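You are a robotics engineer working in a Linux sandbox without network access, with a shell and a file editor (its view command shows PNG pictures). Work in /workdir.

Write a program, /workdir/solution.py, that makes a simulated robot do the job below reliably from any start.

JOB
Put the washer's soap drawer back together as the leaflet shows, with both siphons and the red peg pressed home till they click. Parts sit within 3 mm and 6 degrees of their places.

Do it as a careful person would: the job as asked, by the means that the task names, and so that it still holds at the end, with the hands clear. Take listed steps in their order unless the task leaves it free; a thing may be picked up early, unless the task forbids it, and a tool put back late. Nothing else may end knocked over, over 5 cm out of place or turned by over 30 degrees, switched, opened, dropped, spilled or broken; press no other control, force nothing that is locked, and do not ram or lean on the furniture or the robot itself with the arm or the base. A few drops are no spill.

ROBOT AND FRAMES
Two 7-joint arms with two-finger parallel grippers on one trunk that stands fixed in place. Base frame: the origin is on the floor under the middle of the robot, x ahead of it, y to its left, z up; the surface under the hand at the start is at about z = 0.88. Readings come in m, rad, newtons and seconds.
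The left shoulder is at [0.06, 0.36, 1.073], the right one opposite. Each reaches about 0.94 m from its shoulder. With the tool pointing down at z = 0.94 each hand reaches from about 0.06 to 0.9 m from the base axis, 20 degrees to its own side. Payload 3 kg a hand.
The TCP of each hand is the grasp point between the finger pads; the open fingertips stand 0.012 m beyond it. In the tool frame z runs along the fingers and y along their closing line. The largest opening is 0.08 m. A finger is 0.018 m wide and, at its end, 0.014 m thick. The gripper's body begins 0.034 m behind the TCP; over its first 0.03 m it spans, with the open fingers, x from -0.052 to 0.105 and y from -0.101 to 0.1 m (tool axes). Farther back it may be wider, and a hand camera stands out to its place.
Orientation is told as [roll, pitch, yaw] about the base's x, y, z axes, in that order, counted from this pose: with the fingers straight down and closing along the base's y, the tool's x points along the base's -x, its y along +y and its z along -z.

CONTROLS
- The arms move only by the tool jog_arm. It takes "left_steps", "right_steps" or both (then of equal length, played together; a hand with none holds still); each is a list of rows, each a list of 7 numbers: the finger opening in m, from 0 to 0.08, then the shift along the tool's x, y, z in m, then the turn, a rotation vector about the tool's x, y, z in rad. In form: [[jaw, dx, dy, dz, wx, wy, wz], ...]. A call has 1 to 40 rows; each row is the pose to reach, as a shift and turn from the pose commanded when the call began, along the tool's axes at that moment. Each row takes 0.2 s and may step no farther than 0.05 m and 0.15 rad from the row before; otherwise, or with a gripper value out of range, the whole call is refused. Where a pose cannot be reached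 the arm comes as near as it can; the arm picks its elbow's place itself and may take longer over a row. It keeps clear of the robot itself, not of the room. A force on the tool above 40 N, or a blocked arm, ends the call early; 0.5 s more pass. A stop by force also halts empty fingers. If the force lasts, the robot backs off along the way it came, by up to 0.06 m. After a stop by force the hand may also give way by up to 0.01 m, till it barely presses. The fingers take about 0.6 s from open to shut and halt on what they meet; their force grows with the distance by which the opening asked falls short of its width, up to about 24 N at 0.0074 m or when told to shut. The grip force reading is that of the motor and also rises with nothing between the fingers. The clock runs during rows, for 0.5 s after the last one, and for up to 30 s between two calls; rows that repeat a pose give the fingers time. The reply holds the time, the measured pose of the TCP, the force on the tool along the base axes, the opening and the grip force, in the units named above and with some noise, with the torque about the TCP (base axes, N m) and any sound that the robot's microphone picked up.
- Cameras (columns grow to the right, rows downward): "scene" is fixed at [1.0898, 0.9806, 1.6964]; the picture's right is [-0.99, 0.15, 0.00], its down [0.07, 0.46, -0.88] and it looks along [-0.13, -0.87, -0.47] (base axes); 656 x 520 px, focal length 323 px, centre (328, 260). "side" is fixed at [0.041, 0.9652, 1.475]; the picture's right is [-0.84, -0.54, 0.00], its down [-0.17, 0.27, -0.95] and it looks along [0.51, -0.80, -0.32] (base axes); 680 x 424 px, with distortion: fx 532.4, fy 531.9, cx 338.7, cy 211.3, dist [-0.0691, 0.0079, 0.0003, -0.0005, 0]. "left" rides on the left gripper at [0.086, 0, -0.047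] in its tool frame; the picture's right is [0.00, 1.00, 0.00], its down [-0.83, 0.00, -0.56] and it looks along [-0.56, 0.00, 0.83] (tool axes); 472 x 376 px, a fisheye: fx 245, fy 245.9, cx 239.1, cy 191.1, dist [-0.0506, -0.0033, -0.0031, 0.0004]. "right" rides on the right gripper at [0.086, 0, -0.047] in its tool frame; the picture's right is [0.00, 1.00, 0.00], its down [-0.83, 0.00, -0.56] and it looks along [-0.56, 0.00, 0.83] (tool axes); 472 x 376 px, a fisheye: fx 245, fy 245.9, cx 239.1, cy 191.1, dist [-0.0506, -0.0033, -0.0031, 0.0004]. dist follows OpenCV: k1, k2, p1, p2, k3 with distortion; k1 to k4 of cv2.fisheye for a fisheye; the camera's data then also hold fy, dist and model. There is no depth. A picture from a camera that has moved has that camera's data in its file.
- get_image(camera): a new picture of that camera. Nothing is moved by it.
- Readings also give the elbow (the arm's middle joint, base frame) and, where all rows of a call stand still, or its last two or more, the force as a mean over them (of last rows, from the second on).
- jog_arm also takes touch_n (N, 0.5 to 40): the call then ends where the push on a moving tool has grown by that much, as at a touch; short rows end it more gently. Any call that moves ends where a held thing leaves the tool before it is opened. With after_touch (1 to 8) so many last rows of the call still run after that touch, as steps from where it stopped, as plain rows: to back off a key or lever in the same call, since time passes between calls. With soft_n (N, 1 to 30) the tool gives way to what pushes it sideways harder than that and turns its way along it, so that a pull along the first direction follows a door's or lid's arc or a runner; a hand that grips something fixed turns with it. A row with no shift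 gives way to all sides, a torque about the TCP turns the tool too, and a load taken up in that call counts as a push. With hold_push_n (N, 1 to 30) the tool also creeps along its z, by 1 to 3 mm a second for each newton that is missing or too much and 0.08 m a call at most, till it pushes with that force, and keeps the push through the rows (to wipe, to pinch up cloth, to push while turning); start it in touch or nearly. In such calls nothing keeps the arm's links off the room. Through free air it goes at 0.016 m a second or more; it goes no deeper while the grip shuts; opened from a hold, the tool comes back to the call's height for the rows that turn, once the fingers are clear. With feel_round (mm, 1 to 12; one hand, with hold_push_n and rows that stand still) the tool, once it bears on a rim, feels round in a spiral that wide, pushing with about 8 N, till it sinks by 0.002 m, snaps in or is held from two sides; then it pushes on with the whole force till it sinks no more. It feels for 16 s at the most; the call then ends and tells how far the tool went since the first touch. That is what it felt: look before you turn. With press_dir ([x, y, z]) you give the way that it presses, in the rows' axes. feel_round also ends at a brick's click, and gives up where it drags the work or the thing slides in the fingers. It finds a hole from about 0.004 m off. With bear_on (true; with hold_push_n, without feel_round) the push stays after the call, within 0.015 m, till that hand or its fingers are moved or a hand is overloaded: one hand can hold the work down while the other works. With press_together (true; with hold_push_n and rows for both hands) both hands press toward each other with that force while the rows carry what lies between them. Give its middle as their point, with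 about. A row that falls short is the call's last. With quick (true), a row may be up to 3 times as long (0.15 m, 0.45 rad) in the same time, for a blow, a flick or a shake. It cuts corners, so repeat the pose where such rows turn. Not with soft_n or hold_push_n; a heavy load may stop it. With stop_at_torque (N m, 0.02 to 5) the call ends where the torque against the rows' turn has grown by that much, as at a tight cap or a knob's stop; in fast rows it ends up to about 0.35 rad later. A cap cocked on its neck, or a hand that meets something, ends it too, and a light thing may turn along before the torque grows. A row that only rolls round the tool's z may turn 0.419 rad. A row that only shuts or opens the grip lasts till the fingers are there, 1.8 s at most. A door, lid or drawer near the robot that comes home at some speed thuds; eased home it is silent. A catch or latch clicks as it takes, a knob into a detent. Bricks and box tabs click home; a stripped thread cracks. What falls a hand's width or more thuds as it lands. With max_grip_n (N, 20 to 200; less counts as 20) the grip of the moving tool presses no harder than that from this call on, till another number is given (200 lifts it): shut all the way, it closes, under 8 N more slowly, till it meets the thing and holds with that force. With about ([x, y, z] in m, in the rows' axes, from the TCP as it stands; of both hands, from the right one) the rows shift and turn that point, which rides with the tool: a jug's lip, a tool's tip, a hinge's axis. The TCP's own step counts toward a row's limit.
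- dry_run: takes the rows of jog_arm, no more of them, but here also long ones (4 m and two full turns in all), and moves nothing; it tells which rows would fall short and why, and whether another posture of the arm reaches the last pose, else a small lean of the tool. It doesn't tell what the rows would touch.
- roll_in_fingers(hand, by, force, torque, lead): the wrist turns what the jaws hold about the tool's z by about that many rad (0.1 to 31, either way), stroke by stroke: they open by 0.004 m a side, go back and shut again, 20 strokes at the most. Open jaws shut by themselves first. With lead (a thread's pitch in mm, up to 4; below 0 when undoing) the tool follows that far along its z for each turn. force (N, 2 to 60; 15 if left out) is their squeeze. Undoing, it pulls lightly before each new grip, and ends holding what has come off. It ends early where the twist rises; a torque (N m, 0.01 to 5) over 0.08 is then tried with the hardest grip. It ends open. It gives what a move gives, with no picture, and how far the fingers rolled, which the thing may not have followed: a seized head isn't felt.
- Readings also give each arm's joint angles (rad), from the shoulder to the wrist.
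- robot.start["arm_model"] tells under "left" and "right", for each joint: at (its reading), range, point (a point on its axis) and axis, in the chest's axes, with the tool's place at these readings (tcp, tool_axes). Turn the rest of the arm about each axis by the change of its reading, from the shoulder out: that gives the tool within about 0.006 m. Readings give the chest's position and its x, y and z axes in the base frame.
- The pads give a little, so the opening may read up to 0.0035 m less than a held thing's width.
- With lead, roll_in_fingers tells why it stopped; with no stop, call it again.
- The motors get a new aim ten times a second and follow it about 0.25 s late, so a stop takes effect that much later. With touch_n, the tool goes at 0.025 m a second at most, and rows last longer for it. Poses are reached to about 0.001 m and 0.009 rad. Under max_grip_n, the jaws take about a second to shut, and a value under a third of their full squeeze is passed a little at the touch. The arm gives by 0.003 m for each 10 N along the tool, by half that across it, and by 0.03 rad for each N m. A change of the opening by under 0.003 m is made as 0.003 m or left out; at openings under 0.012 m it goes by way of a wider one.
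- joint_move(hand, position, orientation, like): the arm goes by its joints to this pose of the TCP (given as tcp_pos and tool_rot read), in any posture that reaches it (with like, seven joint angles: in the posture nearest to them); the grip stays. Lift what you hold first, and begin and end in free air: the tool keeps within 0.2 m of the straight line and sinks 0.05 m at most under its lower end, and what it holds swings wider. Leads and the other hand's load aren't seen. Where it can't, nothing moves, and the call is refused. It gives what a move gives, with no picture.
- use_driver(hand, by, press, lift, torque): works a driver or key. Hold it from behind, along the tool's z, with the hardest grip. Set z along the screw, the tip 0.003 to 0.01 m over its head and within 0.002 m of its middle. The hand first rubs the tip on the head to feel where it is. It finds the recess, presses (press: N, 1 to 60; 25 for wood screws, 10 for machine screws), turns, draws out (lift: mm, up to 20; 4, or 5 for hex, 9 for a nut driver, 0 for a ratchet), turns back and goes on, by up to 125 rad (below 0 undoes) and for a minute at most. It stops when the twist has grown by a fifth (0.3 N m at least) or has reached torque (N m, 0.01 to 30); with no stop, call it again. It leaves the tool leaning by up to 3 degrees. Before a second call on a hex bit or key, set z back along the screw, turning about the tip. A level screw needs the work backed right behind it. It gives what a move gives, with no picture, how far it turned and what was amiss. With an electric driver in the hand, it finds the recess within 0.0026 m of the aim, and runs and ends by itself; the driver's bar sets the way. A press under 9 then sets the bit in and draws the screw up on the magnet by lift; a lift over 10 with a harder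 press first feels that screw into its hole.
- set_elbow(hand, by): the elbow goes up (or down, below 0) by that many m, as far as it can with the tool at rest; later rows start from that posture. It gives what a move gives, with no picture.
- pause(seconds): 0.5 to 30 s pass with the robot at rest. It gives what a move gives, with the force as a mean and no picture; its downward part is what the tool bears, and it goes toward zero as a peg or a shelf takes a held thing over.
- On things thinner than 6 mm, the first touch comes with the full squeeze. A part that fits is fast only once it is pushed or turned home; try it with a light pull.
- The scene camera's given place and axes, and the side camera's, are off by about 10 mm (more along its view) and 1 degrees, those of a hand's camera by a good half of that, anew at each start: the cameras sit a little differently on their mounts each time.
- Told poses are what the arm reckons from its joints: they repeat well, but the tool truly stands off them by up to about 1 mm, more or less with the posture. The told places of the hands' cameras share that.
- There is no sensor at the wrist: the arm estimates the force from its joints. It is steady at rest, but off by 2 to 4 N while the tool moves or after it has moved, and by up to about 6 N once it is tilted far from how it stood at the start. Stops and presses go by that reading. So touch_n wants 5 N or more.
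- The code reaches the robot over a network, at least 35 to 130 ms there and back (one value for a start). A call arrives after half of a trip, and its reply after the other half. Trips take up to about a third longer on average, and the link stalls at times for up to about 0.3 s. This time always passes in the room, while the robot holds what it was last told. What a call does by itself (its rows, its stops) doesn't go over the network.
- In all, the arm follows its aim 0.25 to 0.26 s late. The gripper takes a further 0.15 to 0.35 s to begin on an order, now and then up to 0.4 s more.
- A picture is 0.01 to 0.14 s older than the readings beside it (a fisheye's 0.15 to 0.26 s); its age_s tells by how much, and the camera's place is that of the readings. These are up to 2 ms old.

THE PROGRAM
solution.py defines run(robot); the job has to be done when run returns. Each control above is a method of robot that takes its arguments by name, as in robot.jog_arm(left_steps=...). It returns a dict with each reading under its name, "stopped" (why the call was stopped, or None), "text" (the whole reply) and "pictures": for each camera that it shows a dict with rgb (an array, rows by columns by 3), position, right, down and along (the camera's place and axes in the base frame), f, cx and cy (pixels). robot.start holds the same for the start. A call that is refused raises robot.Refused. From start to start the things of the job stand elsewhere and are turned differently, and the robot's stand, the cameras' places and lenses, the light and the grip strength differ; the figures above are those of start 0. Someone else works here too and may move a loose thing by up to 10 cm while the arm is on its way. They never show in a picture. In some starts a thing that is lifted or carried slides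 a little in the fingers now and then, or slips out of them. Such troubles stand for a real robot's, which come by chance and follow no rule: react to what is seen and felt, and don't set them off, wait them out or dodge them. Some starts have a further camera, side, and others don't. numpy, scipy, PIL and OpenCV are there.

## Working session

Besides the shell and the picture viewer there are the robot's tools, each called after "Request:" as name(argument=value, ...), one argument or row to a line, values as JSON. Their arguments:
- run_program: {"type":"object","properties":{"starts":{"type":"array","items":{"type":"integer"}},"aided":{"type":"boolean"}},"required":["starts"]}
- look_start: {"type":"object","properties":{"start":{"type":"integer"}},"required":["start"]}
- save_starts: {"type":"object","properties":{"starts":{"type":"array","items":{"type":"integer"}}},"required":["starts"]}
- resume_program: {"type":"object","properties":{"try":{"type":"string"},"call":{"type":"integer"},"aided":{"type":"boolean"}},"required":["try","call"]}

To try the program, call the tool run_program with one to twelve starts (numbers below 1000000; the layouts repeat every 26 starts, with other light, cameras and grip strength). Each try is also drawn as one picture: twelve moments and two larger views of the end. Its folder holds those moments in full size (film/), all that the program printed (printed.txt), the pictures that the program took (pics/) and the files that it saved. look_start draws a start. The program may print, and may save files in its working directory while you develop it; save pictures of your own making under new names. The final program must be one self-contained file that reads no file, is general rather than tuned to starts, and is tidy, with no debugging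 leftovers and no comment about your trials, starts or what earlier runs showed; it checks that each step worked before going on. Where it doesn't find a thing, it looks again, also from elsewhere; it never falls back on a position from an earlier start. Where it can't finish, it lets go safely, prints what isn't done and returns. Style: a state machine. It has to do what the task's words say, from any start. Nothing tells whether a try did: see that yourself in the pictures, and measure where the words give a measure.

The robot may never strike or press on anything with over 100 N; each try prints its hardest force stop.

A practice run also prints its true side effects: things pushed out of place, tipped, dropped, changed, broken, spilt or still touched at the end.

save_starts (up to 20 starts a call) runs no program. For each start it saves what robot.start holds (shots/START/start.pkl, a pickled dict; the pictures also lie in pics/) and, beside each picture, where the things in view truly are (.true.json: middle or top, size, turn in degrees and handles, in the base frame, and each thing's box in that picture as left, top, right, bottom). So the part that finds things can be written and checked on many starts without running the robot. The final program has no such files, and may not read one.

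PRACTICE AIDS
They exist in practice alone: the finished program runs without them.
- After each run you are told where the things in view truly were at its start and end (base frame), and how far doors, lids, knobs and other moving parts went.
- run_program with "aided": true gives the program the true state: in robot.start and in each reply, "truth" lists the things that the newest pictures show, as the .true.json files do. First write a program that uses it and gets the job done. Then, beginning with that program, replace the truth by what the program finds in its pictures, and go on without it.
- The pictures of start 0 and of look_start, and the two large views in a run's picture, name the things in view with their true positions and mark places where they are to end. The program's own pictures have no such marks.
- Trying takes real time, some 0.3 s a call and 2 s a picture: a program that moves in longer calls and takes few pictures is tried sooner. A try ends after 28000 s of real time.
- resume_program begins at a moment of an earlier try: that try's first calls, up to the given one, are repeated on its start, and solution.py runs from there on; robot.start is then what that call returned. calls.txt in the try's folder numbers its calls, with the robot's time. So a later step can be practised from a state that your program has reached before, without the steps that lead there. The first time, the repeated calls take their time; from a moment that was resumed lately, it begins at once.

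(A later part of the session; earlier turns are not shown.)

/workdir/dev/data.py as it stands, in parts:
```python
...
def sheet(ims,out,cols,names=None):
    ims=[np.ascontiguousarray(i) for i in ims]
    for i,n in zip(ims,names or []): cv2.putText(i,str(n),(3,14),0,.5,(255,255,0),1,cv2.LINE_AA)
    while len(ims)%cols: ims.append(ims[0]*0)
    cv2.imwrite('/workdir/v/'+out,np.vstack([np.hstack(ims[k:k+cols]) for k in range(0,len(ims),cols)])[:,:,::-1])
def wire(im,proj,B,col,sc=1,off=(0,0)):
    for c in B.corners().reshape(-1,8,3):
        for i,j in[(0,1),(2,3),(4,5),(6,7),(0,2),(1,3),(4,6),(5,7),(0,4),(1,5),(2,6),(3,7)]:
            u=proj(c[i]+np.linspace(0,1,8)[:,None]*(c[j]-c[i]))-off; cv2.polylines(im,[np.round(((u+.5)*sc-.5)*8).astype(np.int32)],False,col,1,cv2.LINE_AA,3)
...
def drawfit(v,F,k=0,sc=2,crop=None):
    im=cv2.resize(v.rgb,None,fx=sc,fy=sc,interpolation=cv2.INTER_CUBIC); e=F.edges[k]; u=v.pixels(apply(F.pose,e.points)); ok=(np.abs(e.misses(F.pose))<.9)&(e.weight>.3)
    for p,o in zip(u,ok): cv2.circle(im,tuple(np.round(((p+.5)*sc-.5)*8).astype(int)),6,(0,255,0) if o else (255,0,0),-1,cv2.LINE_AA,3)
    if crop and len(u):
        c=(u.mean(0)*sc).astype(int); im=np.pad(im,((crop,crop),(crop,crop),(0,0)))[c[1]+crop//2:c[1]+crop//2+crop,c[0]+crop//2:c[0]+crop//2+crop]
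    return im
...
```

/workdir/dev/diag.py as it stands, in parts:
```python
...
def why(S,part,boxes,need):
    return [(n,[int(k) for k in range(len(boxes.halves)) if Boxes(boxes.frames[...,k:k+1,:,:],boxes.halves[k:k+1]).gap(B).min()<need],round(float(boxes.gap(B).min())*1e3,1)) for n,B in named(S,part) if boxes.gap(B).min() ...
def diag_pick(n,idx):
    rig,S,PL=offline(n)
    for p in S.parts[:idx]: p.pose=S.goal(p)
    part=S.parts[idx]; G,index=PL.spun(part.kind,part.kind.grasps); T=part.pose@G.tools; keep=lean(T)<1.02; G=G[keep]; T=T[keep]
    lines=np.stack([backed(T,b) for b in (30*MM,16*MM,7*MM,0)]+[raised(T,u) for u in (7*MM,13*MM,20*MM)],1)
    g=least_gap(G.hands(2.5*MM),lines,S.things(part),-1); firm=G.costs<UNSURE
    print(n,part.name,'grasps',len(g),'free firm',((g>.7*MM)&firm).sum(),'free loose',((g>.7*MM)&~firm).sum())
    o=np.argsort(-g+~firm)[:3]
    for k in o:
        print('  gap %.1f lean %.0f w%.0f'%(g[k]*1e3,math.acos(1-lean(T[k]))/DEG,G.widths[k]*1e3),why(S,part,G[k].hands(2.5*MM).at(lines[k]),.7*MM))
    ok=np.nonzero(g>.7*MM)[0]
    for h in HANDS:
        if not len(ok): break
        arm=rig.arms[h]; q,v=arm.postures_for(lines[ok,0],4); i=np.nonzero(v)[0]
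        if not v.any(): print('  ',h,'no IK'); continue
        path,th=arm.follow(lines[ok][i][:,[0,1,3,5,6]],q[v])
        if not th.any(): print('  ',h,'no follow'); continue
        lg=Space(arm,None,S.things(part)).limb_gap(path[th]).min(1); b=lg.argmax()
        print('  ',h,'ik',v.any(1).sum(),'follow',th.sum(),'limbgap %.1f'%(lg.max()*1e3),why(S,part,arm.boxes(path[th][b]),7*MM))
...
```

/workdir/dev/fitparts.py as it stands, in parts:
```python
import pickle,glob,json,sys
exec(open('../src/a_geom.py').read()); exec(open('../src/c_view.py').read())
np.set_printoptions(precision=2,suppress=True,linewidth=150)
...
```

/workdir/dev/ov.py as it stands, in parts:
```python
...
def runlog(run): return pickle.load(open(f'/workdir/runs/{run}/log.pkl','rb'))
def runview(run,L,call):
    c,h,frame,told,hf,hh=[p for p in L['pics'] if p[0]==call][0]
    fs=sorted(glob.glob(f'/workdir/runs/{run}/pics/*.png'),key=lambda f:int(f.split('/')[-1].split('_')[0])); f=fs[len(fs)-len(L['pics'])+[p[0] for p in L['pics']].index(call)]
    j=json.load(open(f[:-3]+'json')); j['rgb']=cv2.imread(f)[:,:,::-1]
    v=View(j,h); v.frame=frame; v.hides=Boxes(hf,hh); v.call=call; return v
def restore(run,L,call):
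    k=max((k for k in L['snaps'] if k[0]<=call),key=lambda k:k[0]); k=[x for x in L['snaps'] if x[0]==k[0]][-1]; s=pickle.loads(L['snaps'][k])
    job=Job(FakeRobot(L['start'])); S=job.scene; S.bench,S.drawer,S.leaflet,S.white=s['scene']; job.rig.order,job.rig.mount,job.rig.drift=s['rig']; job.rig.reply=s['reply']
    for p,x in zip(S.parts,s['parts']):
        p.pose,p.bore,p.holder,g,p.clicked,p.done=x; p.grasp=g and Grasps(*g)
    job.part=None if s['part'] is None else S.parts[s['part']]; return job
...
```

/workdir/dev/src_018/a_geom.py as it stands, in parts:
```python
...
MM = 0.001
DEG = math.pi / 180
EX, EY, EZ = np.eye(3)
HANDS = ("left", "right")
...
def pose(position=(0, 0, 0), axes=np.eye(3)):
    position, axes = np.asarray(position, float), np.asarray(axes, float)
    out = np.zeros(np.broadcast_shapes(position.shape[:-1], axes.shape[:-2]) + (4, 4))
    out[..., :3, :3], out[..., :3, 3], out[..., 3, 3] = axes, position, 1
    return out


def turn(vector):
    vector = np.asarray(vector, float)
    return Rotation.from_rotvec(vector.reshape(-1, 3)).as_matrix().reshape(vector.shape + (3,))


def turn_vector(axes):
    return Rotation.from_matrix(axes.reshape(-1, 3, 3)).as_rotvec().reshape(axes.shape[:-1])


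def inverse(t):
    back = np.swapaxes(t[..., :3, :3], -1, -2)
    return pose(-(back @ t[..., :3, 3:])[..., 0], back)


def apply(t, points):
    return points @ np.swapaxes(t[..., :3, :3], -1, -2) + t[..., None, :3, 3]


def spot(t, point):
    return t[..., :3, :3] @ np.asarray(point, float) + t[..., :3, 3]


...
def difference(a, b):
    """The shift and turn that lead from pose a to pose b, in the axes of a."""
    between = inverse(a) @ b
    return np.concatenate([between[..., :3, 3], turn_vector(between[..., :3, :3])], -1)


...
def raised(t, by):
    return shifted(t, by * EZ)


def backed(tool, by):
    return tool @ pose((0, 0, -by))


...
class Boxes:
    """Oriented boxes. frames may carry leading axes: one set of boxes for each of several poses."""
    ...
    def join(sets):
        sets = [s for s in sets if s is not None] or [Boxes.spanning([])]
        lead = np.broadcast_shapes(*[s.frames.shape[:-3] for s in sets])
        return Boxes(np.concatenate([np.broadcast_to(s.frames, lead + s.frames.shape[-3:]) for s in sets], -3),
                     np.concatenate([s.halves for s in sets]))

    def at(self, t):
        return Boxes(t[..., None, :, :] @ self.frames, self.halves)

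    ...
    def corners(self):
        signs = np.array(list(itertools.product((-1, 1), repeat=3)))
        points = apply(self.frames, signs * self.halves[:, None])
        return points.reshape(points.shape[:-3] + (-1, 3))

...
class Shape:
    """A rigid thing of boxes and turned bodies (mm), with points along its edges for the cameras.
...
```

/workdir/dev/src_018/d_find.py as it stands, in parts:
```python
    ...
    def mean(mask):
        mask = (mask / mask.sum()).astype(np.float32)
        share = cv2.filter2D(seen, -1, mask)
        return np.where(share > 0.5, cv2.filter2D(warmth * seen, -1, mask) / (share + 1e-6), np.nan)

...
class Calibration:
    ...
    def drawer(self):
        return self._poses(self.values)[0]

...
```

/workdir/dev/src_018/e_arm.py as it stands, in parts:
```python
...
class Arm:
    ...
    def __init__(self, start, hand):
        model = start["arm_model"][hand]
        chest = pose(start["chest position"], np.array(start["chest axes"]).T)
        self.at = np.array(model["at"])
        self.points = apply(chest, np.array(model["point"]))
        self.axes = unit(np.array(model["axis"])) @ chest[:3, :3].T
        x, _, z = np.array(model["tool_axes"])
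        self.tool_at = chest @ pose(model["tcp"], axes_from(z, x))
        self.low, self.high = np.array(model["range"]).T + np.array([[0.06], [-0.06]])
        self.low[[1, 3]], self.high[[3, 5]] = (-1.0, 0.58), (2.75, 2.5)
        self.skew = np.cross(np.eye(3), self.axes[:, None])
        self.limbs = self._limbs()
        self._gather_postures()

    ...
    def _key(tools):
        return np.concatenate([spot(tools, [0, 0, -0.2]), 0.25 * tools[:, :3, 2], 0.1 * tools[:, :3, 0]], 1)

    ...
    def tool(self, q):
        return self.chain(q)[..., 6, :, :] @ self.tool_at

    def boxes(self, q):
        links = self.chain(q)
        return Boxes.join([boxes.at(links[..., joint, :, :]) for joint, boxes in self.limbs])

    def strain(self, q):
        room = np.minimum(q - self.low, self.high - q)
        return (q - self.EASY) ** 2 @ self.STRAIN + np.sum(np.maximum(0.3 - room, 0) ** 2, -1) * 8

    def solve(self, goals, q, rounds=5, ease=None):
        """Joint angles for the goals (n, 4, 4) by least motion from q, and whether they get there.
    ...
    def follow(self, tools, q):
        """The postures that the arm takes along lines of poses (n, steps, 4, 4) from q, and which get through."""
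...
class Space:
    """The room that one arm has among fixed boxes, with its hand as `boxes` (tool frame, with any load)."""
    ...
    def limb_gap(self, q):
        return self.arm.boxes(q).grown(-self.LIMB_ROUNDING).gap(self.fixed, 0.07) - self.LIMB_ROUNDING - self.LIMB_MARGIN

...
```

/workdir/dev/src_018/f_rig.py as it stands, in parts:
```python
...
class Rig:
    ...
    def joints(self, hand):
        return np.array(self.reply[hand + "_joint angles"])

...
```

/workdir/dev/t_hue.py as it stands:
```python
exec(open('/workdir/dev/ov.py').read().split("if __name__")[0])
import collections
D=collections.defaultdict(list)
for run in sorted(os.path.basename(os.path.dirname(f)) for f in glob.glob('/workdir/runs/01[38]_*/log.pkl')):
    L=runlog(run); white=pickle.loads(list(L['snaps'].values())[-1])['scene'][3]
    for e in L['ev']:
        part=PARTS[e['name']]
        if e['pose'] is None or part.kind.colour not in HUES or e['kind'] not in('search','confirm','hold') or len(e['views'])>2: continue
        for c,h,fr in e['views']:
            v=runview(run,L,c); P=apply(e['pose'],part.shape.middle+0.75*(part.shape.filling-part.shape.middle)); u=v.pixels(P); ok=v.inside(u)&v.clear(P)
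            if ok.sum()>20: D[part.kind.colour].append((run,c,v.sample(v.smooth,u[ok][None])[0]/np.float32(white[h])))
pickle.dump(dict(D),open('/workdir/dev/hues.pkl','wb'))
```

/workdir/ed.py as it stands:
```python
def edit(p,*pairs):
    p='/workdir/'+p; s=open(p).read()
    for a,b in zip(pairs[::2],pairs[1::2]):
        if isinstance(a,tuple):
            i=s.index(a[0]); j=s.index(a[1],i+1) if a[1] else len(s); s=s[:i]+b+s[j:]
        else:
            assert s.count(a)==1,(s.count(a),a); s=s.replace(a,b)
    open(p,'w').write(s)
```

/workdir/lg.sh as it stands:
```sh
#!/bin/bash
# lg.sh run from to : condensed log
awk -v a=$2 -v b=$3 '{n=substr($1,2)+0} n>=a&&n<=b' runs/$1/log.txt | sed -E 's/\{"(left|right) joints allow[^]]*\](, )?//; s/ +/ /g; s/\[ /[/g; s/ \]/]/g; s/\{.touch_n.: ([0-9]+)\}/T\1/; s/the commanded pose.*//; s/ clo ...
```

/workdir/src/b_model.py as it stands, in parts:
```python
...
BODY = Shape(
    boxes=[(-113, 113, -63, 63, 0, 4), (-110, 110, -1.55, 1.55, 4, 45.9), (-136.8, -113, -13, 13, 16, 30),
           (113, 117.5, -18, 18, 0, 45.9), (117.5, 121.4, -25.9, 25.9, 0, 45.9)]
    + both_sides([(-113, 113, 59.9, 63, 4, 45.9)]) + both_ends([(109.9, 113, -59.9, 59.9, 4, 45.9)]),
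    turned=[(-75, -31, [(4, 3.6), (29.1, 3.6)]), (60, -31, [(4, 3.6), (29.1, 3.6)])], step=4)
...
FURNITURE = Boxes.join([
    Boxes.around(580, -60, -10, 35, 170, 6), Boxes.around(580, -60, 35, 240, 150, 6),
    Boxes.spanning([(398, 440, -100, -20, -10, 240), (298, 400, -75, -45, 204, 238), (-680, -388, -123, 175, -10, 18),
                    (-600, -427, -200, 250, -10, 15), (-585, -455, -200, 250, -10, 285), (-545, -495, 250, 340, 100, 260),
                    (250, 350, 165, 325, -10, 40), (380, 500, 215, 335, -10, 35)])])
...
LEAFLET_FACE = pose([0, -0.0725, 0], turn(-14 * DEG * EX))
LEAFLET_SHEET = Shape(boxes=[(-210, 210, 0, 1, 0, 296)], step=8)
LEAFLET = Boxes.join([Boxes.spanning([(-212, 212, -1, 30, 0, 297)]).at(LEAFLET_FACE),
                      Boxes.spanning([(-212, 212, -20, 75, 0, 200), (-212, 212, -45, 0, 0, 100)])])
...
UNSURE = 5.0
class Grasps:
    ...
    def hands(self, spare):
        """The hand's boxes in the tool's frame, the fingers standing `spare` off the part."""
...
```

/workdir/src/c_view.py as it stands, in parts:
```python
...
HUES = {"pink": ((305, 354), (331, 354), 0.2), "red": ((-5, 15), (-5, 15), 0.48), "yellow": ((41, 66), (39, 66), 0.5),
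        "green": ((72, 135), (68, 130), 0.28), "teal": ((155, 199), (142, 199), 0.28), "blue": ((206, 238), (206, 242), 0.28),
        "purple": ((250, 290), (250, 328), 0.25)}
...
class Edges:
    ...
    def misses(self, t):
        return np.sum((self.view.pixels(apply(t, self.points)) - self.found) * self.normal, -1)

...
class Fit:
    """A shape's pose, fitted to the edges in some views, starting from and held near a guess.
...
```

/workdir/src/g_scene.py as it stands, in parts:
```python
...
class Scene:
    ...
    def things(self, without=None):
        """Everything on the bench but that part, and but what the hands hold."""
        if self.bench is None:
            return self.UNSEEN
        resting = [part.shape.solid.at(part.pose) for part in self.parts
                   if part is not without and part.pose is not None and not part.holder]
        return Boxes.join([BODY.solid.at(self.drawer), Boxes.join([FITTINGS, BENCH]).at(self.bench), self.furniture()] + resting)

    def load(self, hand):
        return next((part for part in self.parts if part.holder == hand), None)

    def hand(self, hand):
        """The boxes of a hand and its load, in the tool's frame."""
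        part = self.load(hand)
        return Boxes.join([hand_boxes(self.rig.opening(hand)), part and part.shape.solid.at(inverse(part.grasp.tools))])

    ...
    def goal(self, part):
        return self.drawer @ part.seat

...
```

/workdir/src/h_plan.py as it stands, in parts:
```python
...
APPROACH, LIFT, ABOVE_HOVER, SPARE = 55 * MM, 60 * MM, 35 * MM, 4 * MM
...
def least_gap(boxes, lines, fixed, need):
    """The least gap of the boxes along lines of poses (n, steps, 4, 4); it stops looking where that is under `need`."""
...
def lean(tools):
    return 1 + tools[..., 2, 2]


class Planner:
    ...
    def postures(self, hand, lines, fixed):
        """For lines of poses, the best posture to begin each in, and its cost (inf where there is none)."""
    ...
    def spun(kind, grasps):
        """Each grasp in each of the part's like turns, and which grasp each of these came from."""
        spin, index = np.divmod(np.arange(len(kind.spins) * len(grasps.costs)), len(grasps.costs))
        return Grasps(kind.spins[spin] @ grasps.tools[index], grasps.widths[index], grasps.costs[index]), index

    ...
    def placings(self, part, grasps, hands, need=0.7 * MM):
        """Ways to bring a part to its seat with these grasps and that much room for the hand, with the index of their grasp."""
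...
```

```bash
cd /workdir/dev && sed -i 's#01\[38\]_#01[389]_#' t_hue.py && python t_hue.py && cat > t_hue3.py <<'EOF'
exec(open('/workdir/dev/ov.py').read().split("if __name__")[0])
import collections
D=pickle.load(open('/workdir/dev/hues.pkl','rb'))
for c,rows in D.items():
    mid=np.mean(HUES[c][0]); print(c,HUES[c])
    for lo,hi in ((0.02,.2),(.2,.4),(.4,.6),(.6,2)):
        meds=[];sats=[]
        for r in rows:
            H=cv2.cvtColor(np.float32(r[2])[None]/np.float32(255),cv2.COLOR_RGB2HSV)[0]; h=(H[:,0]-mid+180)%360-180+mid
            m=(H[:,2]>lo)&(H[:,2]<=hi)&(H[:,1]>.15)&(np.abs(h-mid)<55)
            if m.sum()>20: meds.append(np.median(h[m])); sats.append(np.median(H[m,1]))
        if meds: print('  ',lo,hi,len(meds),'hue',np.percentile(meds,[0,2,10,50,90,98,100]).round(),'sat',np.percentile(sats,[0,5,50]))
EOF
python t_hue3.py
```

```text
purple ((250, 290), (250, 328), 0.25)
   0.02 0.2 89 hue [221. 255. 260. 275. 298. 316. 320.] sat [0.31 0.5  0.64]
   0.2 0.4 273 hue [218. 266. 268. 274. 302. 315. 321.] sat [0.29 0.48 0.56]
   0.4 0.6 224 hue [218. 262. 266. 269. 273. 279. 282.] sat [0.3  0.43 0.56]
   0.6 2 96 hue [248. 255. 265. 269. 270. 272. 274.] sat [0.22 0.36 0.52]
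yellow ((41, 66), (39, 66), 0.5)
   0.02 0.2 16 hue [24. 24. 26. 34. 40. 43. 43.] sat [0.55 0.79 0.93]
   0.2 0.4 88 hue [34. 35. 38. 43. 45. 46. 47.] sat [0.49 0.66 0.84]
   0.4 0.6 218 hue [33. 37. 40. 45. 46. 47. 51.] sat [0.19 0.63 0.83]
   0.6 2 306 hue [40. 44. 45. 49. 53. 57. 61.] sat [0.28 0.6  0.75]
green ((72, 135), (68, 130), 0.28)
   0.02 0.2 87 hue [ 72.  90. 109. 121. 129. 132. 133.] sat [0.3  0.49 0.68]
   0.2 0.4 146 hue [ 65.  71.  95. 118. 129. 131. 135.] sat [0.22 0.31 0.53]
   0.4 0.6 30 hue [ 54.  90. 121. 129. 144. 148. 149.] sat [0.18 0.22 0.5 ]
blue ((206, 238), (206, 242), 0.28)
   0.02 0.2 18 hue [220. 221. 223. 225. 227. 227. 227.] sat [0.66 0.71 0.89]
   0.2 0.4 135 hue [211. 219. 219. 220. 221. 223. 224.] sat [0.54 0.64 0.73]
   0.4 0.6 122 hue [211. 218. 218. 220. 221. 222. 222.] sat [0.4  0.57 0.72]
   0.6 2 30 hue [217. 217. 218. 219. 220. 223. 223.] sat [0.25 0.3  0.71]
teal ((155, 199), (142, 199), 0.28)
   0.02 0.2 134 hue [149. 156. 167. 186. 193. 194. 197.] sat [0.42 0.59 0.85]
   0.2 0.4 277 hue [148. 162. 173. 182. 185. 187. 188.] sat [0.4  0.5  0.66]
   0.4 0.6 51 hue [176. 180. 185. 187. 188. 188. 188.] sat [0.53 0.57 0.72]
   0.6 2 26 hue [186. 186. 187. 188. 189. 190. 191.] sat [0.34 0.36 0.55]
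pink ((305, 354), (331, 354), 0.2)
   0.02 0.2 6 hue [345. 346. 352. 360. 363. 363. 363.] sat [0.65 0.66 0.72]
   0.2 0.4 79 hue [338. 339. 340. 343. 350. 364. 365.] sat [0.4  0.44 0.49]
   0.4 0.6 135 hue [335. 336. 340. 342. 344. 346. 363.] sat [0.36 0.41 0.44]
   0.6 2 100 hue [329. 329. 331. 336. 341. 342. 344.] sat [0.21 0.26 0.35]
red ((-5, 15), (-5, 15), 0.48)
   0.02 0.2 35 hue [-1. -0.  0.  1.  3.  4.  4.] sat [0.8  0.82 0.92]
   0.2 0.4 166 hue [-3.  0.  1.  3.  6.  7.  9.] sat [0.39 0.82 0.91]
   0.4 0.6 204 hue [-17.  -0.   2.   3.   5.   6.   7.] sat [0.44 0.78 0.87]
   0.6 2 123 hue [-2. -1.  1.  2.  3.  4.  5.] sat [0.43 0.6  0.73]
```

```bash
cd /workdir && python - <<'EOF'
from ed import edit
edit('src/c_view.py','"green": ((72, 135), (68, 130), 0.28), "teal": ((155, 199), (142, 199), 0.28)','"green": ((72, 152), (68, 148), 0.28), "teal": ((160, 201), (150, 201), 0.28)',
'((305, 354), (331, 354), 0.2)','((305, 354), (331, 357), 0.2)')
EOF
cd dev && cat > t_21.py <<'EOF'
exec(open('/workdir/dev/ov.py').read().split("if __name__")[0])
exec(open('/workdir/dev/diag.py').read().split("if __name__")[0].split('\n',1)[1])
run='019_start47'; L=runlog(run); job=restore(run,L,252); S=job.scene; rig=job.rig; PL=job.planner
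print('leaflet',S.leaflet[:3,3],S.leaflet[:3,0],'drawer',S.drawer[:3,3]); print(LEAFLET.at(S.leaflet).corners().reshape(-1,8,3)[0])
print(np.array(L['start']['arm_model']['left']['range']).T)
for idx in map(int,sys.argv[1:]):
    for p in S.parts[:idx]: p.pose=S.goal(p)
    part=S.parts[idx]; G,index=PL.spun(part.kind,part.kind.grasps); tools=S.goal(part)@G.tools; keep=(lean(tools)<.6)&(G.costs<UNSURE); G,tools=G[keep],tools[keep]
    heights=np.linspace(part.hover+ABOVE_HOVER,part.release,6)
    lines=np.stack([raised(tools,up) for up in heights]+[backed(raised(tools,part.release),b) for b in (15*MM,30*MM,APPROACH)],1)
    g=least_gap(G.hands(SPARE),lines[:,[5,4,6,3,7,2,8,1,0]],S.things(part),.7*MM); ok=np.nonzero(g>.7*MM)[0]; print(part.name,'hand-free',len(ok),'of',len(g),'planner',len(PL.placings(part,part.kind.grasps,HANDS)))
    ok=np.random.default_rng(0).permutation(ok)[:200]
    for h in HANDS:
        arm=rig.arms[h]; n=60; rng=np.random.default_rng(0); seeds=arm.postures[arm.index.query(arm._key(lines[ok,0]),range(1,n+1))[1]].reshape(-1,7)
        seeds=(seeds+rng.normal(size=seeds.shape)*(.3,.2,.8,.1,.8,.2,.3)).clip(arm.low,arm.high); i=np.repeat(ok,n)
        q,v=arm.solve(lines[i,0],seeds,14); q,i=q[v],i[v]
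        if not len(q): print(h,'no ik'); continue
        path,th=arm.follow(lines[i][:,[0,2,4,5,8]],q); path,i=path[th],i[th]
        if not len(i): print(h,'no follow'); continue
        lg=Space(arm,None,S.things(part)).limb_gap(path[:,[0,2,3,4]]).min(1); print('  ',h,'ik',len(set(i)),'free',len(set(i[lg>MM])),'postures',(lg>MM).sum(),'of',len(lg))
        for b in np.argsort(-lg)[:2]: print('      gap %.1f lean %.0f'%(lg[b]*1e3,math.acos(1-lean(tools[i[b]]))/DEG),path[b,3],'strain %.1f'%arm.strain(path[b]).max(),why(S,part,arm.boxes(path[b]),0))
EOF
python t_21.py 1 2 3 7 9
```

```text
leaflet [ 0.46 -0.01  0.88] [ 0.08  1.   -0.  ] drawer [ 0.74 -0.    0.89]
[[ 0.51 -0.22  0.88]
 [ 0.44 -0.22  1.17]
 [ 0.48 -0.22  0.88]
 [ 0.41 -0.22  1.16]
 [ 0.54  0.2   0.88]
 [ 0.47  0.2   1.17]
 [ 0.51  0.2   0.87]
 [ 0.44  0.21  1.16]]
[[-2.86 -1.73 -2.86  0.1  -2.86 -0.58 -3.65]
 [ 2.86  1.73  2.86  3.04  2.86  3.12  2.08]]
bleach siphon hand-free 446 of 3024 planner 28
   left ik 114 free 71 postures 673 of 6485
      gap 29.0 lean 15 [-0.37  1.43  1.49  1.32 -1.62  1.38  0.97] strain 1.9 []
      gap 29.0 lean 15 [-0.4   1.53  1.6   1.34 -1.7   1.41 -2.45] strain 2.3 []
   right ik 64 free 0 postures 0 of 3724
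      gap -29.7 lean 30 [-0.13  1.43  1.45  1.22 -1.88  1.28 -1.98] strain 1.9 [('leaflet', [1, 2, 3, 4], -38.6), ('furn16', [1], -4.8)]
      gap -36.4 lean 30 [-0.1   1.31  1.29  1.21 -1.71  1.17 -1.96] strain 1.5 [('leaflet', [1, 2, 3, 4], -37.8), ('furn16', [1], -8.0)]
first divider hand-free 124 of 468 planner 0
   left ik 46 free 13 postures 23 of 2718
      gap 5.7 lean 15 [-0.16  1.26  1.27  1.15 -1.38  1.28 -2.18] strain 1.4 []
      gap 5.5 lean 15 [-0.16  1.25  1.26  1.15 -1.36  1.28 -2.18] strain 1.4 []
   right ik 46 free 0 postures 0 of 2726
      gap -15.5 lean 15 [ 0.58  0.81 -0.14  1.23 -0.03  0.88  0.51] strain 0.3 [('leaflet', [1, 2, 3], -19.9)]
      gap -15.6 lean 15 [ 0.58  0.81 -0.13  1.23 -0.04  0.88  0.52] strain 0.3 [('leaflet', [1, 2, 3], -19.9)]
second divider hand-free 109 of 468 planner 42
   left ik 76 free 51 postures 925 of 4220
      gap 29.0 lean 0 [-0.33  1.44  1.59  1.31 -1.44  1.62  0.98] strain 2.0 []
      gap 29.0 lean 0 [-0.33  1.3   1.44  1.31 -1.27  1.52 -2.18] strain 1.6 []
   right ik 70 free 0 postures 0 of 4100
      gap -14.0 lean 0 [ 0.79  0.88 -0.41  1.09  0.33  1.23  0.41] strain 0.5 [('leaflet', [1, 2, 3], -15.9)]
      gap -14.3 lean 0 [ 0.8   0.88 -0.42  1.09  0.34  1.23 -2.74] strain 0.6 [('leaflet', [1, 2, 3], -15.6)]
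softener cover hand-free 128 of 430 planner 50
   left ik 18 free 0 postures 0 of 904
      gap -7.5 lean 45 [-0.12  1.2   1.    1.11 -0.2   0.82  1.96] strain 1.7 [('leaflet', [1], -1.5)]
      gap -8.2 lean 45 [-0.11  1.19  0.97  1.11 -0.17  0.81  1.94] strain 1.6 [('leaflet', [1, 2], -2.2)]
   right ik 92 free 52 postures 690 of 4779
      gap 20.2 lean 30 [-0.19  0.85  0.65  1.36  0.05  0.92 -1.36] strain 0.3 []
      gap 19.0 lean 30 [-0.15  0.83  0.59  1.36  0.11  0.92  1.75] strain 0.6 []
drawer front hand-free 38 of 114 planner 25
   left ik 31 free 25 postures 1218 of 1821
      gap 29.0 lean 0 [-0.31  0.65  0.8   1.69 -0.53  1.04  0.67] strain 0.5 []
      gap 29.0 lean 0 [-0.45  0.95  1.12  1.49 -0.87  1.26  0.79] strain 1.0 []
   right ik 4 free 0 postures 0 of 238
      gap -47.3 lean 15 [ 0.58  0.92  0.14  1.02 -0.32  1.02  0.8 ] strain 0.4 [('leaflet', [1, 2, 3, 4], -54.3)]
      gap -47.7 lean 15 [ 0.61  0.91  0.09  1.02 -0.27  1.02 -2.36] strain 0.4 [('leaflet', [1, 2, 3, 4], -54.5)]
```

```bash
cd /workdir && grep -E "STATE|SETBACK|_plans| go |REFUSED|posture off" runs/019_start47/log.txt | sed -E 's/ clock.*//; s/ +/ /g' | awk '{n=substr($1,2)+0} n>=365' | grep -vE "STATE (choose|inspect|recover)" | awk '{k=$0; sub(/^\[[0-9]+\] /,"",k); sub(/ t[0-9]+$/,"",k); gsub(/c[0-9.]+ .*/,"",k); gsub(/[0-9]+/,"N",k); c[k]++; if(c[k]<=3) print}' | cut -c1-140 | head -120
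```

```text
[365] place_plans 0 t0
[365] go 0 None t0
[365] STATE hand_over first divider
[365] STATE put_down first divider
[365] put_down_plans 14 r c2.4 lean9 t1
[380] STATE pick first divider
[380] pick_plans 83 r c8.2 lean2 w4 at[-0. -0. 39.] t2
[394] STATE hold first divider
[396] place_plans 0 t0
[396] go 0 None t0
[396] STATE hand_over first divider
[396] STATE put_down first divider
[396] put_down_plans 16 r c2.0 lean31 t1
[397] joint_move posture off 0.17
[411] STATE survey first divider
[454] go 0 None t0
[499] STATE survey first divider
[546] STATE pick first divider
[546] pick_plans 13 r c11.6 lean2 w57 at[ 5. 0. 39.] t2
[551] SETBACK it does not lie as it seemed to
[559] STATE pick first divider
[559] pick_plans 60 r c8.2 lean3 w4 at[-0. -2. 37.] t1
[573] STATE hold first divider
[575] place_plans 0 t0
[575] STATE hand_over first divider
[575] STATE put_down first divider
[575] put_down_plans 15 r c2.2 lean26 t1
[593] STATE survey second divider
[679] STATE survey second divider
[690] joint_move posture off 0.23
[763] STATE survey second divider
[826] STATE pick second divider
[826] pick_plans 2 l c6.8 lean9 w7 at[ 0. 0. -1.] t2
[841] STATE hold second divider
[841] STATE put_down second divider
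[841] put_down_plans 2 l c1.7 lean16 t1
[841] SETBACK there is no free place to put it down
[842] STATE hold second divider
[842] STATE put_down second divider
[842] put_down_plans 3 l c2.8 lean18 t1
[879] SETBACK the left arm did not get through: stopped (left hand): the arm was blocked; the commanded pose is now the measured one
[889] STATE pick fluff sieve
[904] STATE hold fluff sieve
[906] place_plans 2 r c0.0 lean0 w4 at[ 0.7 -0.4 38.6] t0
[907] STATE insert fluff sieve
[907] watch_plans 5 l c2.8 lean48 t1
[922] STATE release fluff sieve
[925] STATE verify fluff sieve
[943] STATE pick liquid gate
[958] STATE hold liquid gate
[960] place_plans 2 r c0.6 lean0 w4 at[ 1.1 0.2 39.8] t0
[961] STATE insert liquid gate
[961] watch_plans 2 l c2.7 lean54 t1
[977] STATE release liquid gate
[980] STATE verify liquid gate
[1002] STATE pick measuring beaker
[1002] pick_plans 207 l c3.0 lean0 w42 at[-0. 0. 55.] t3
[1016] STATE hold measuring beaker
[1018] place_plans 24 l c1.0 lean0 w42 at[-0.8 0.3 54.3] t0
[1019] STATE insert measuring beaker
[1019] watch_plans 13 r c3.1 lean92 t1
[1035] STATE release measuring beaker
[1039] STATE verify measuring beaker
[1056] STATE pick softener cover
[1056] pick_plans 31 l c9.1 lean1 w6 at[-0. 0. 32.] t4
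[1071] STATE hold softener cover
[1073] STATE hand_over softener cover
[1073] STATE put_down softener cover
[1073] put_down_plans 1 l c3.4 lean22 t1
[1073] SETBACK there is no free place to put it down
[1073] STATE hold softener cover
[1075] STATE hand_over softener cover
[1075] STATE put_down softener cover
[1075] SETBACK there is no free place to put it down
[1075] STATE hold softener cover
[1077] STATE hand_over softener cover
[1077] STATE put_down softener cover
[1077] put_down_plans 0 t1
[1085] go 2 l c3.0 lean22 t5
[1099] STATE pick release peg
[1113] STATE hold release peg
[1115] STATE hand_over release peg
[1115] STATE put_down release peg
[1129] STATE pick release peg
[1143] STATE hold release peg
[1145] STATE hand_over release peg
[1145] STATE put_down release peg
[1160] STATE pick release peg
[1175] STATE hold release peg
[1177] watch_plans 12 l c2.4 lean27 t2
[1185] STATE hand_over release peg
[1202] go 1 r c1.2 lean48 t4
[1251] place_plans 2 r c0.6 lean0 w18 at[-0.2 0.4 25.8] t0
[1253] go 2 r c0.6 lean0 w18 at[-0.2 0.4 25.8] t3
[1253] STATE insert release peg
[1268] STATE release release peg
[1273] STATE press release peg
[1273] press_plans 53 r c0.0 lean0 t1
[1293] STATE verify release peg
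[1301] SETBACK the left arm did not get through: stopped (left hand): the arm was blocked (forearm on something outside); the commanded pose
[1308] STATE survey drawer front
[1392] STATE survey drawer front
[1467] STATE survey drawer front
[1647] SETBACK the left arm did not get through: stopped (left hand): the arm was blocked (forearm on something outside); the commanded pose
[1647] STATE check_all 
[1683] STATE survey fluff sieve
[1772] STATE survey fluff sieve
[1861] STATE survey fluff sieve
[2187] STATE check_all 
[2200] STATE finish 
```

```bash
cd /workdir && for c in 879 1301 1647; do grep -E "^ *($((c-1))|$c)[ .:)]" runs/019_start47/calls.txt | cut -c1-420; done; sed -n 1,3p runs/019_start47/calls.txt | cut -c1-300; ./lg.sh 019_start47 1296 1304; ls runs/019_start47
```

```text
878 1918.4 s joint_move
879 1920.4 s joint_move
1300 2670.1 s get_image
1301 2674.7 s joint_move
1646 3409.2 s joint_move
1647 3412.0 s joint_move
1 2.1 s jog_arm
2 3.5 s jog_arm
3 5.3 s joint_move
[1296] jog l 1 [80 0 0 0] {'max_grip_n': 26} F [0.8 0.1 0] w79.5 g0 z410.7 
[1300] look l n443 s0.72 drift [-0.5 -1.2 -0.6] dr [0.1 -1 -0]
[1301] joint_move stopped (left hand): the arm was blocked (forearm on something outside); 
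[1301] SETBACK the left arm did not get through: stopped (left hand): the arm was blocked (forearm on something outside); 
[1301] STATE recover drawer front
[1301] STATE choose drawer front
[1301] STATE inspect drawer front
[1302] joint_move None {'the left forearm leant on something, up to 8 N': '', 'hardest press of base, trunk or arm so far': '45 N'}
[1303] pause None {'hardest press of base, trunk or arm so far': '45 N'}
[1304] look l n395 s0.77 drift [-0.4 -0.9 -0.7] dr [0.3 -1.2 -0.1]
calls.txt
film
film.png
log.pkl
log.txt
pics
printed.txt
solution.py
```

```bash
cd /workdir/dev && grep -lE "leant|blocked" ../runs/01[389]*/log.txt | tr '\n' ' '; grep -hE "leant|blocked" ../runs/01[389]*/log.txt | cut -c1-150 | head -20; cat > t_blk.py <<'EOF'
exec(open('/workdir/dev/ov.py').read().split("if __name__")[0])
exec(open('/workdir/dev/diag.py').read().split("if __name__")[0].split('\n',1)[1])
for a in sys.argv[1:]:
    run,call=a.split(':'); call=int(call); L=runlog(run); job=restore(run,L,call); S=job.scene; rig=job.rig
    for h in HANDS:
        q=rig.joints(h); print(a,h,q,'tcp',rig.tool(h)[:3,3],'z',rig.tool(h)[:3,2],'elbow',rig.reply[h+'_elbow'],why(S,None,rig.arms[h].boxes(q),15*MM),why(S,None,S.hand(h).at(rig.tool(h)),10*MM))
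    p=[p for p in L['pics'] if p[0]<=call][-1]; print('  last picture',p[0],p[1],p[2][:3,3],p[2][:3,2])
EOF
python t_blk.py 019_start47:879 019_start47:1301 019_start47:1647
```

```text
../runs/019_start47/log.txt [627]    pause None {'the left forearm leant on something, up to 5 N': ''}
[629]    joint_move None {'the left forearm leant on something, up to 5 N': ''}
[879]    joint_move stopped (left hand): the arm was blocked; the commanded pose is now the measured one {'the left forearm leant on something, up to 
[879] SETBACK the left arm did not get through: stopped (left hand): the arm was blocked; the commanded pose is now the measured one
[1067]    jog l 8 [22.  -0.2 -0.1 15.5] {'touch_n': 8} F [-1.1 -0.9  0.1] w21.9 g0 z32.3  {'the left forearm leant on something, up to 11 N': ''}
[1068]    jog l 1 [0. 0. 0. 0.] {'max_grip_n': 26} F [-1.3 -0.3  0.6] w5.1 g28 z32.0  {'the left forearm leant on something, up to 10 N': ''}
[1301]    joint_move stopped (left hand): the arm was blocked (forearm on something outside); the commanded pose is now the measured one {'the left fo
[1301] SETBACK the left arm did not get through: stopped (left hand): the arm was blocked (forearm on something outside); the commanded pose is now th
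[1302]    joint_move None {'the left forearm leant on something, up to 8 N': '', 'hardest press of base, trunk or arm so far': '45 N'}
[1647]    joint_move stopped (left hand): the arm was blocked (forearm on something outside); the commanded pose is now the measured one {'the left fo
[1647] SETBACK the left arm did not get through: stopped (left hand): the arm was blocked (forearm on something outside); the commanded pose is now th
019_start47:879 left [ 0.09 -0.15  0.09  2.51  0.72  0.11  0.18] tcp [0.61 0.31 1.06] z [ 0.62 -0.18 -0.77] elbow [0.0941, 0.3499, 1.3979] [('leaflet', [5], 12.0)] []
019_start47:879 right [-0.13 -0.6  -0.06  2.06 -0.04  1.69 -0.19] tcp [ 0.4  -0.44  1.3 ] z [ 0. -0. -1.] elbow [-0.0509, -0.3502, 1.3799] [] []
  last picture 877 left [0.68 0.31 1.15] [-0.15 -0.59 -0.79]
019_start47:1301 left [ 0.18 -0.01  0.02  2.18 -0.41  0.7   0.52] tcp [0.64 0.27 1.07] z [ 0.34  0.19 -0.92] elbow [0.1391, 0.3439, 1.3899] [] []
019_start47:1301 right [-0.14 -0.6  -0.05  2.05 -0.04  1.69 -0.2 ] tcp [ 0.4  -0.44  1.3 ] z [-0.   -0.01 -1.  ] elbow [-0.0502, -0.3478, 1.38] [] []
  last picture 1300 left [0.67 0.38 1.12] [ 0.01 -0.49 -0.87]
019_start47:1647 left [ 0.09 -0.15  0.09  2.31 -0.59  0.84 -0.78] tcp [0.59 0.32 1.08] z [ 0.29  0.39 -0.88] elbow [0.0921, 0.35, 1.3977] [] []
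019_start47:1647 right [-0.14 -0.6  -0.06  2.06 -0.04  1.69 -0.19] tcp [ 0.4  -0.44  1.3 ] z [ 0. -0. -1.] elbow [-0.0511, -0.3489, 1.38] [] []
  last picture 1644 right [ 0.8  -0.3   1.11] [-0.7  -0.18 -0.69]
```

```bash
cd /workdir/dev && cat > t_leaf.py <<'EOF'
exec(open('/workdir/dev/ov.py').read().split("if __name__")[0])
ims=[]
for run in sorted(os.path.basename(os.path.dirname(f)) for f in glob.glob('/workdir/runs/01[389]_*/log.pkl')):
    L=runlog(run); n=int(run.split('start')[1]); c=[k[0] for k in L['snaps'] if k[1]=='survey'][0]; job=restore(run,L,c); S=job.scene
    tr=[t for f in glob.glob(f'/workdir/shots/{n%26}/pics/*.true.json') for t in json.load(open(f))['things'] if t['name']=='drawer leaflet']
    V=[runview(run,L,p[0]) for p in L['pics'] if p[0]<=c]; O=Boxes.join([BODY.solid,FURNITURE]).at(S.drawer)
    f=Fit(V,LEAFLET_SHEET,S.leaflet@LEAFLET_FACE,(1e-4,)*6,reaches=(2,),others=O); by=[[int(((np.abs(e.misses(f.pose))<.9)&(e.weight>.3)&(np.abs(LEAFLET_SHEET.along[e.index,k])>.5)).sum()) for e in f.edges] for k in (0,2)]
    d=difference(S.bench,S.leaflet); s=f'{run} est {d[:2]*1e3} {d[5]/DEG:.1f} n{f.count} s{f.support:.2f} agree {np.sum(by,1)}'
    if tr: t=tr[0]; s+=f" true {apply(inverse(S.bench),np.array([t['centre']]))[0,:2]*1e3} {(t['yaw']-math.atan2(S.bench[1,0],S.bench[0,0])/DEG+180)%360-180:.1f} {t.get('size')}"
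    print(s)
    if n==47: sheet([drawfit(V[k],f,k,1) for k in np.argsort([-len(e.index) for e in f.edges])[:6]],'a.png',3)
EOF
python t_leaf.py
```

```text
013_start1 est [ 28.23 285.93] -2.9 n1065 s0.72 agree [558 211]
013_start13 est [ 10.21 277.83] 1.4 n1040 s0.72 agree [558 195]
013_start16 est [ 14.75 277.89] 2.0 n1073 s0.65 agree [544 155]
013_start2 est [  7.25 287.52] -1.6 n929 s0.77 agree [528 190] true [  8.22 284.41] -2.2 [0.42, 0.145, 0.287]
013_start3 est [ 14.15 280.45] 0.9 n1031 s0.77 agree [558 232]
013_start7 est [ 23.28 273.72] -0.3 n1027 s0.73 agree [543 206]
018_start11 est [  9.42 283.17] -4.2 n968 s0.74 agree [521 194]
018_start12 est [ -0.04 267.25] -0.2 n1101 s0.74 agree [600 217] true [  1.72 264.83] -0.1 [0.42, 0.145, 0.287]
018_start14 est [ 10.93 275.43] -2.3 n960 s0.70 agree [513 162]
018_start15 est [  5.78 282.15] 1.1 n1012 s0.78 agree [567 220]
018_start18 est [ 23.45 294.17] -2.4 n950 s0.77 agree [535 200]
018_start20 est [  5.95 299.76] -1.7 n1014 s0.78 agree [555 233]
018_start24 est [  9.02 276.6 ] -3.0 n1055 s0.78 agree [602 218]
018_start4 est [ -0.51 267.1 ] -0.2 n1082 s0.75 agree [596 213]
018_start9 est [ 14.79 285.1 ] -0.4 n984 s0.78 agree [536 232]
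019_start32 est [ 15.34 295.18] -2.5 n953 s0.79 agree [543 206]
019_start33 est [ 23.24 274.58] -0.3 n1053 s0.77 agree [570 246]
019_start34 est [ 10.15 276.19] -1.8 n1004 s0.71 agree [516 195] true [ 10.04 274.48] -2.0 [0.42, 0.145, 0.287]
019_start35 est [ 14.68 285.25] -0.4 n985 s0.77 agree [530 228]
019_start38 est [ -0.61 267.44] -0.1 n1140 s0.71 agree [588 220] true [ -0.36 265.51] -0.0 [0.42, 0.145, 0.287]
019_start43 est [  5.31 293.61] 0.6 n948 s0.75 agree [520 189]
019_start47 est [ -8.02 289.27] -4.4 n719 s0.68 agree [420  69] true [ 12.92 288.01] -5.1 [0.42, 0.145, 0.287]
019_start49 est [ 13.04 278.82] 1.3 n911 s0.78 agree [501 211]
```

View /workdir/v/a.png

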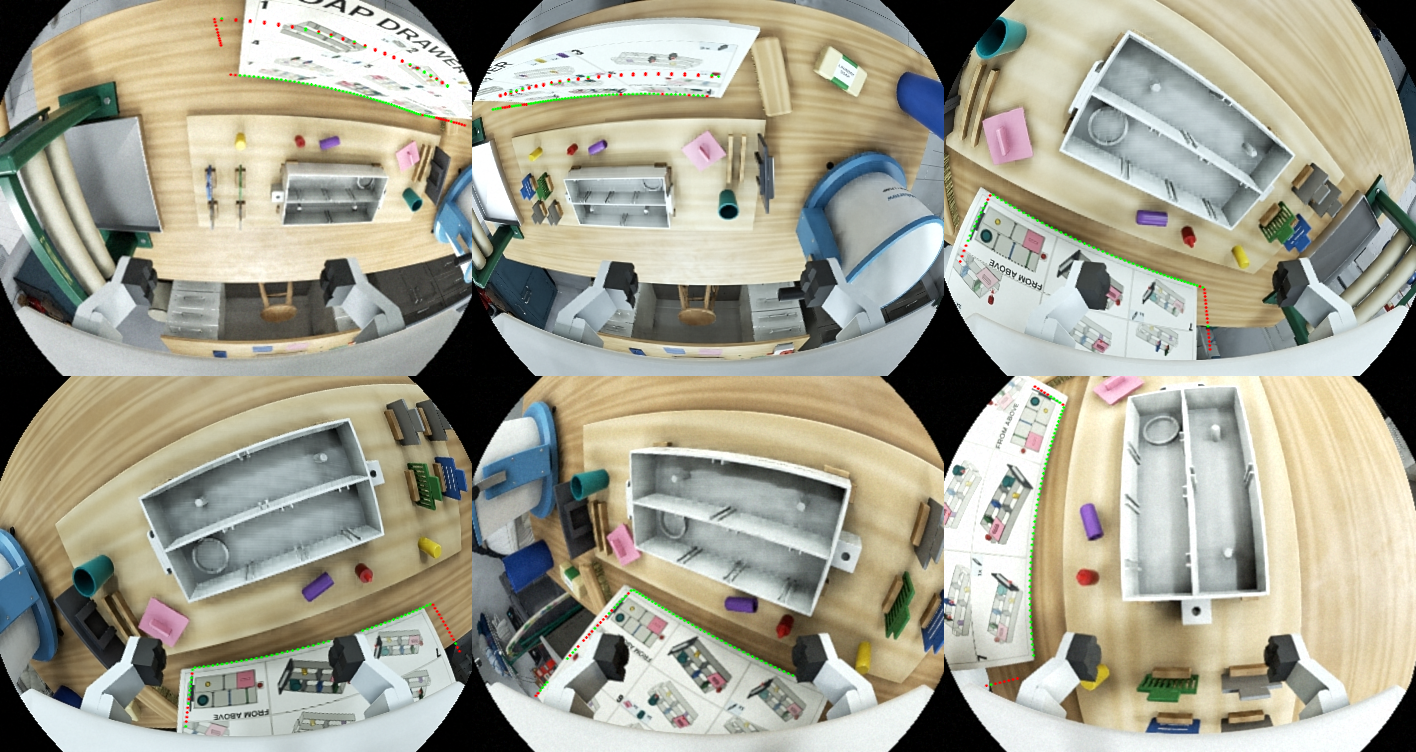

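```bash
cd /workdir/dev && cat > t_leaf2.py <<'EOF'
exec(open('/workdir/dev/ov.py').read().split("if __name__")[0])
ims=[]
for run in sys.argv[1:]:
    L=runlog(run); n=int(run.split('start')[1]); c=[k[0] for k in L['snaps'] if k[1]=='survey'][0]; job=restore(run,L,c); S=job.scene
    T=S.leaflet if n!=47 else pose((.457,.013,.88),turn(85*DEG*EZ)); top=apply(T@LEAFLET_FACE,np.array([[x,0,.296] for x in np.linspace(-.21,.21,9)])); got=[]
    for p in L['pics'][:(400 if n==47 else 40)]:
        e=p[2]; loc=(top-e[:3,3])@e[:3,:3]; u=loc[:,:2]/np.maximum(loc[:,2:],1e-3); got.append(((np.abs(u)<(1.0,.75)).all(1)&(loc[:,2]>0)).sum())
    for k in np.argsort(got)[::-1][:3]:
        v=runview(run,L,L['pics'][k][0]); im=v.rgb.copy(); wire(im,v.pixels,LEAFLET_SHEET.solid.at(T@LEAFLET_FACE),(255,0,0)); ims.append(im); print(run,v.call,v.eye,got[k])
sheet(ims,'a.png',3)
EOF
python t_leaf2.py 019_start47 019_start34
```

```text
019_start47 1194 [0.55 0.36 1.19] 9
019_start47 162 [0.64 0.18 1.22] 6
019_start47 160 [0.64 0.18 1.22] 6
019_start34 147 [0.52 0.04 0.99] 6
019_start34 152 [0.52 0.04 0.95] 1
019_start34 211 [0.53 0.2  1.03] 0
```

View /workdir/v/a.png

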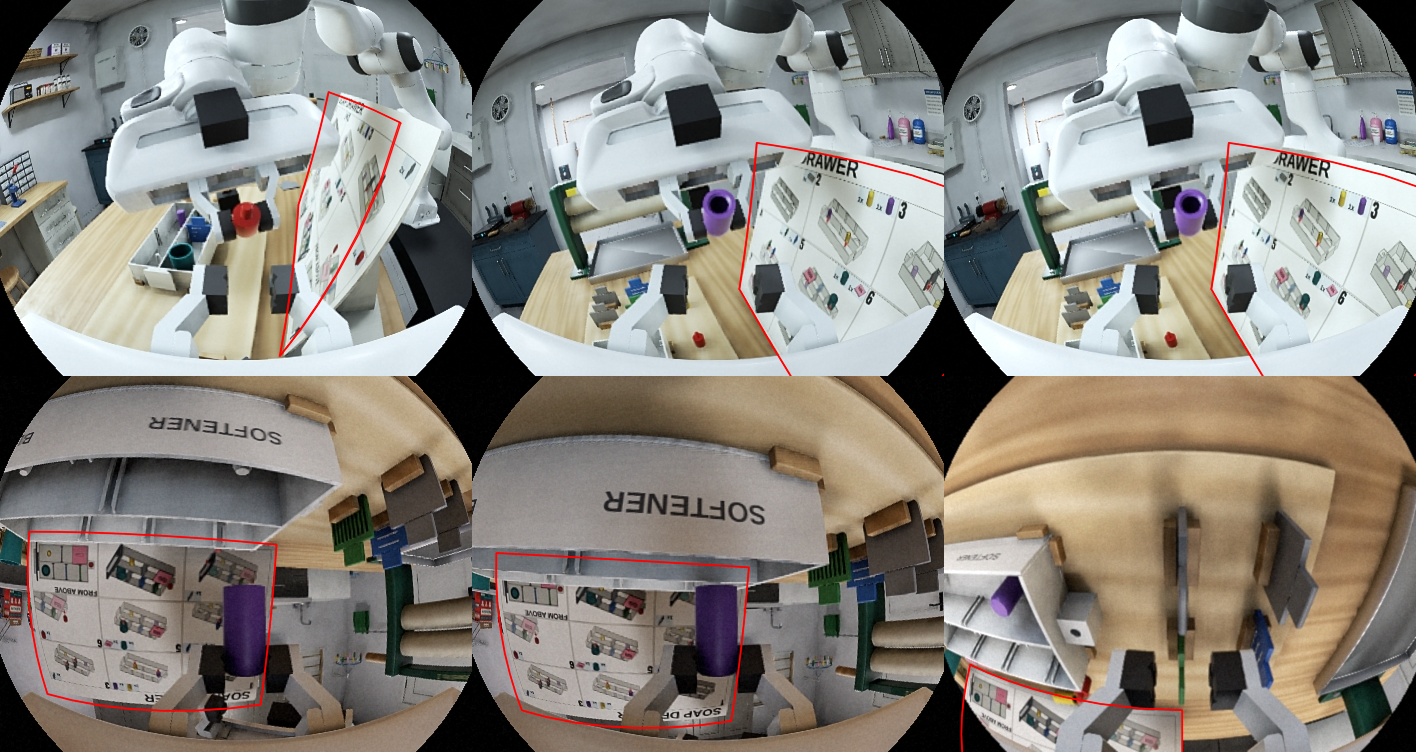

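```bash
cd /workdir/dev && cat > t_leaf3.py <<'EOF'
exec(open('/workdir/dev/ov.py').read().split("if __name__")[0])
run='019_start47'; L=runlog(run); job=restore(run,L,72); S=job.scene
V=[runview(run,L,c) for c in [1194,162]+[p[0] for p in L['pics'] if p[0]<=49]]; O=Boxes.join([BODY.solid,FURNITURE]).at(S.drawer); best=None
for H in (290,297,305):
    sh=Shape(boxes=[(-210,210,0,1,0,H)],step=8); T=pose((.457,.013,.88),turn(85*DEG*EZ))
    for a in (20,22):
        f=Fit(V,sh,T@pose([0,-.0725,0],turn(-a*DEG*EX)),(.01,.01,.002,.05,.002,.03),reaches=(8,5,3,2),others=O); r=inverse(T)@f.pose
        print(H,a,'s %.3f'%f.support,f.count,r[:3,3]*1e3,turn_vector(r[:3,:3])/DEG,'top z',spot(f.pose,(0,0,H*MM)))
        if not best or f.support>best[0].support: best=(f,sh,T)
f,sh,T=best; ims=[]
for v in V[:4]: im=v.rgb.copy(); wire(im,v.pixels,sh.solid.at(f.pose),(255,0,0)); ims.append(im)
sheet(ims[:3],'a.png',3)
EOF
python t_leaf3.py
```

```text
290 20 s 0.673 951 [  0.33 -73.2    3.01] [-21.26  -0.14   0.46] top z [0.43 0.02 1.15]
290 22 s 0.717 909 [ -2.2  -72.83   2.49] [-22.07  -0.22   0.33] top z [0.42 0.01 1.15]
297 20 s 0.748 944 [  1.63 -72.98   2.75] [-20.57   0.05   0.55] top z [0.43 0.02 1.16]
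297 22 s 0.714 939 [ -2.32 -72.71   2.29] [-21.35  -0.17   0.4 ] top z [0.42 0.01 1.16]
305 20 s 0.760 938 [  1.85 -72.87   2.44] [-20.41   0.11   0.61] top z [0.42 0.02 1.17]
305 22 s 0.761 938 [  1.82 -72.88   2.46] [-20.43   0.1    0.61] top z [0.42 0.02 1.17]
```

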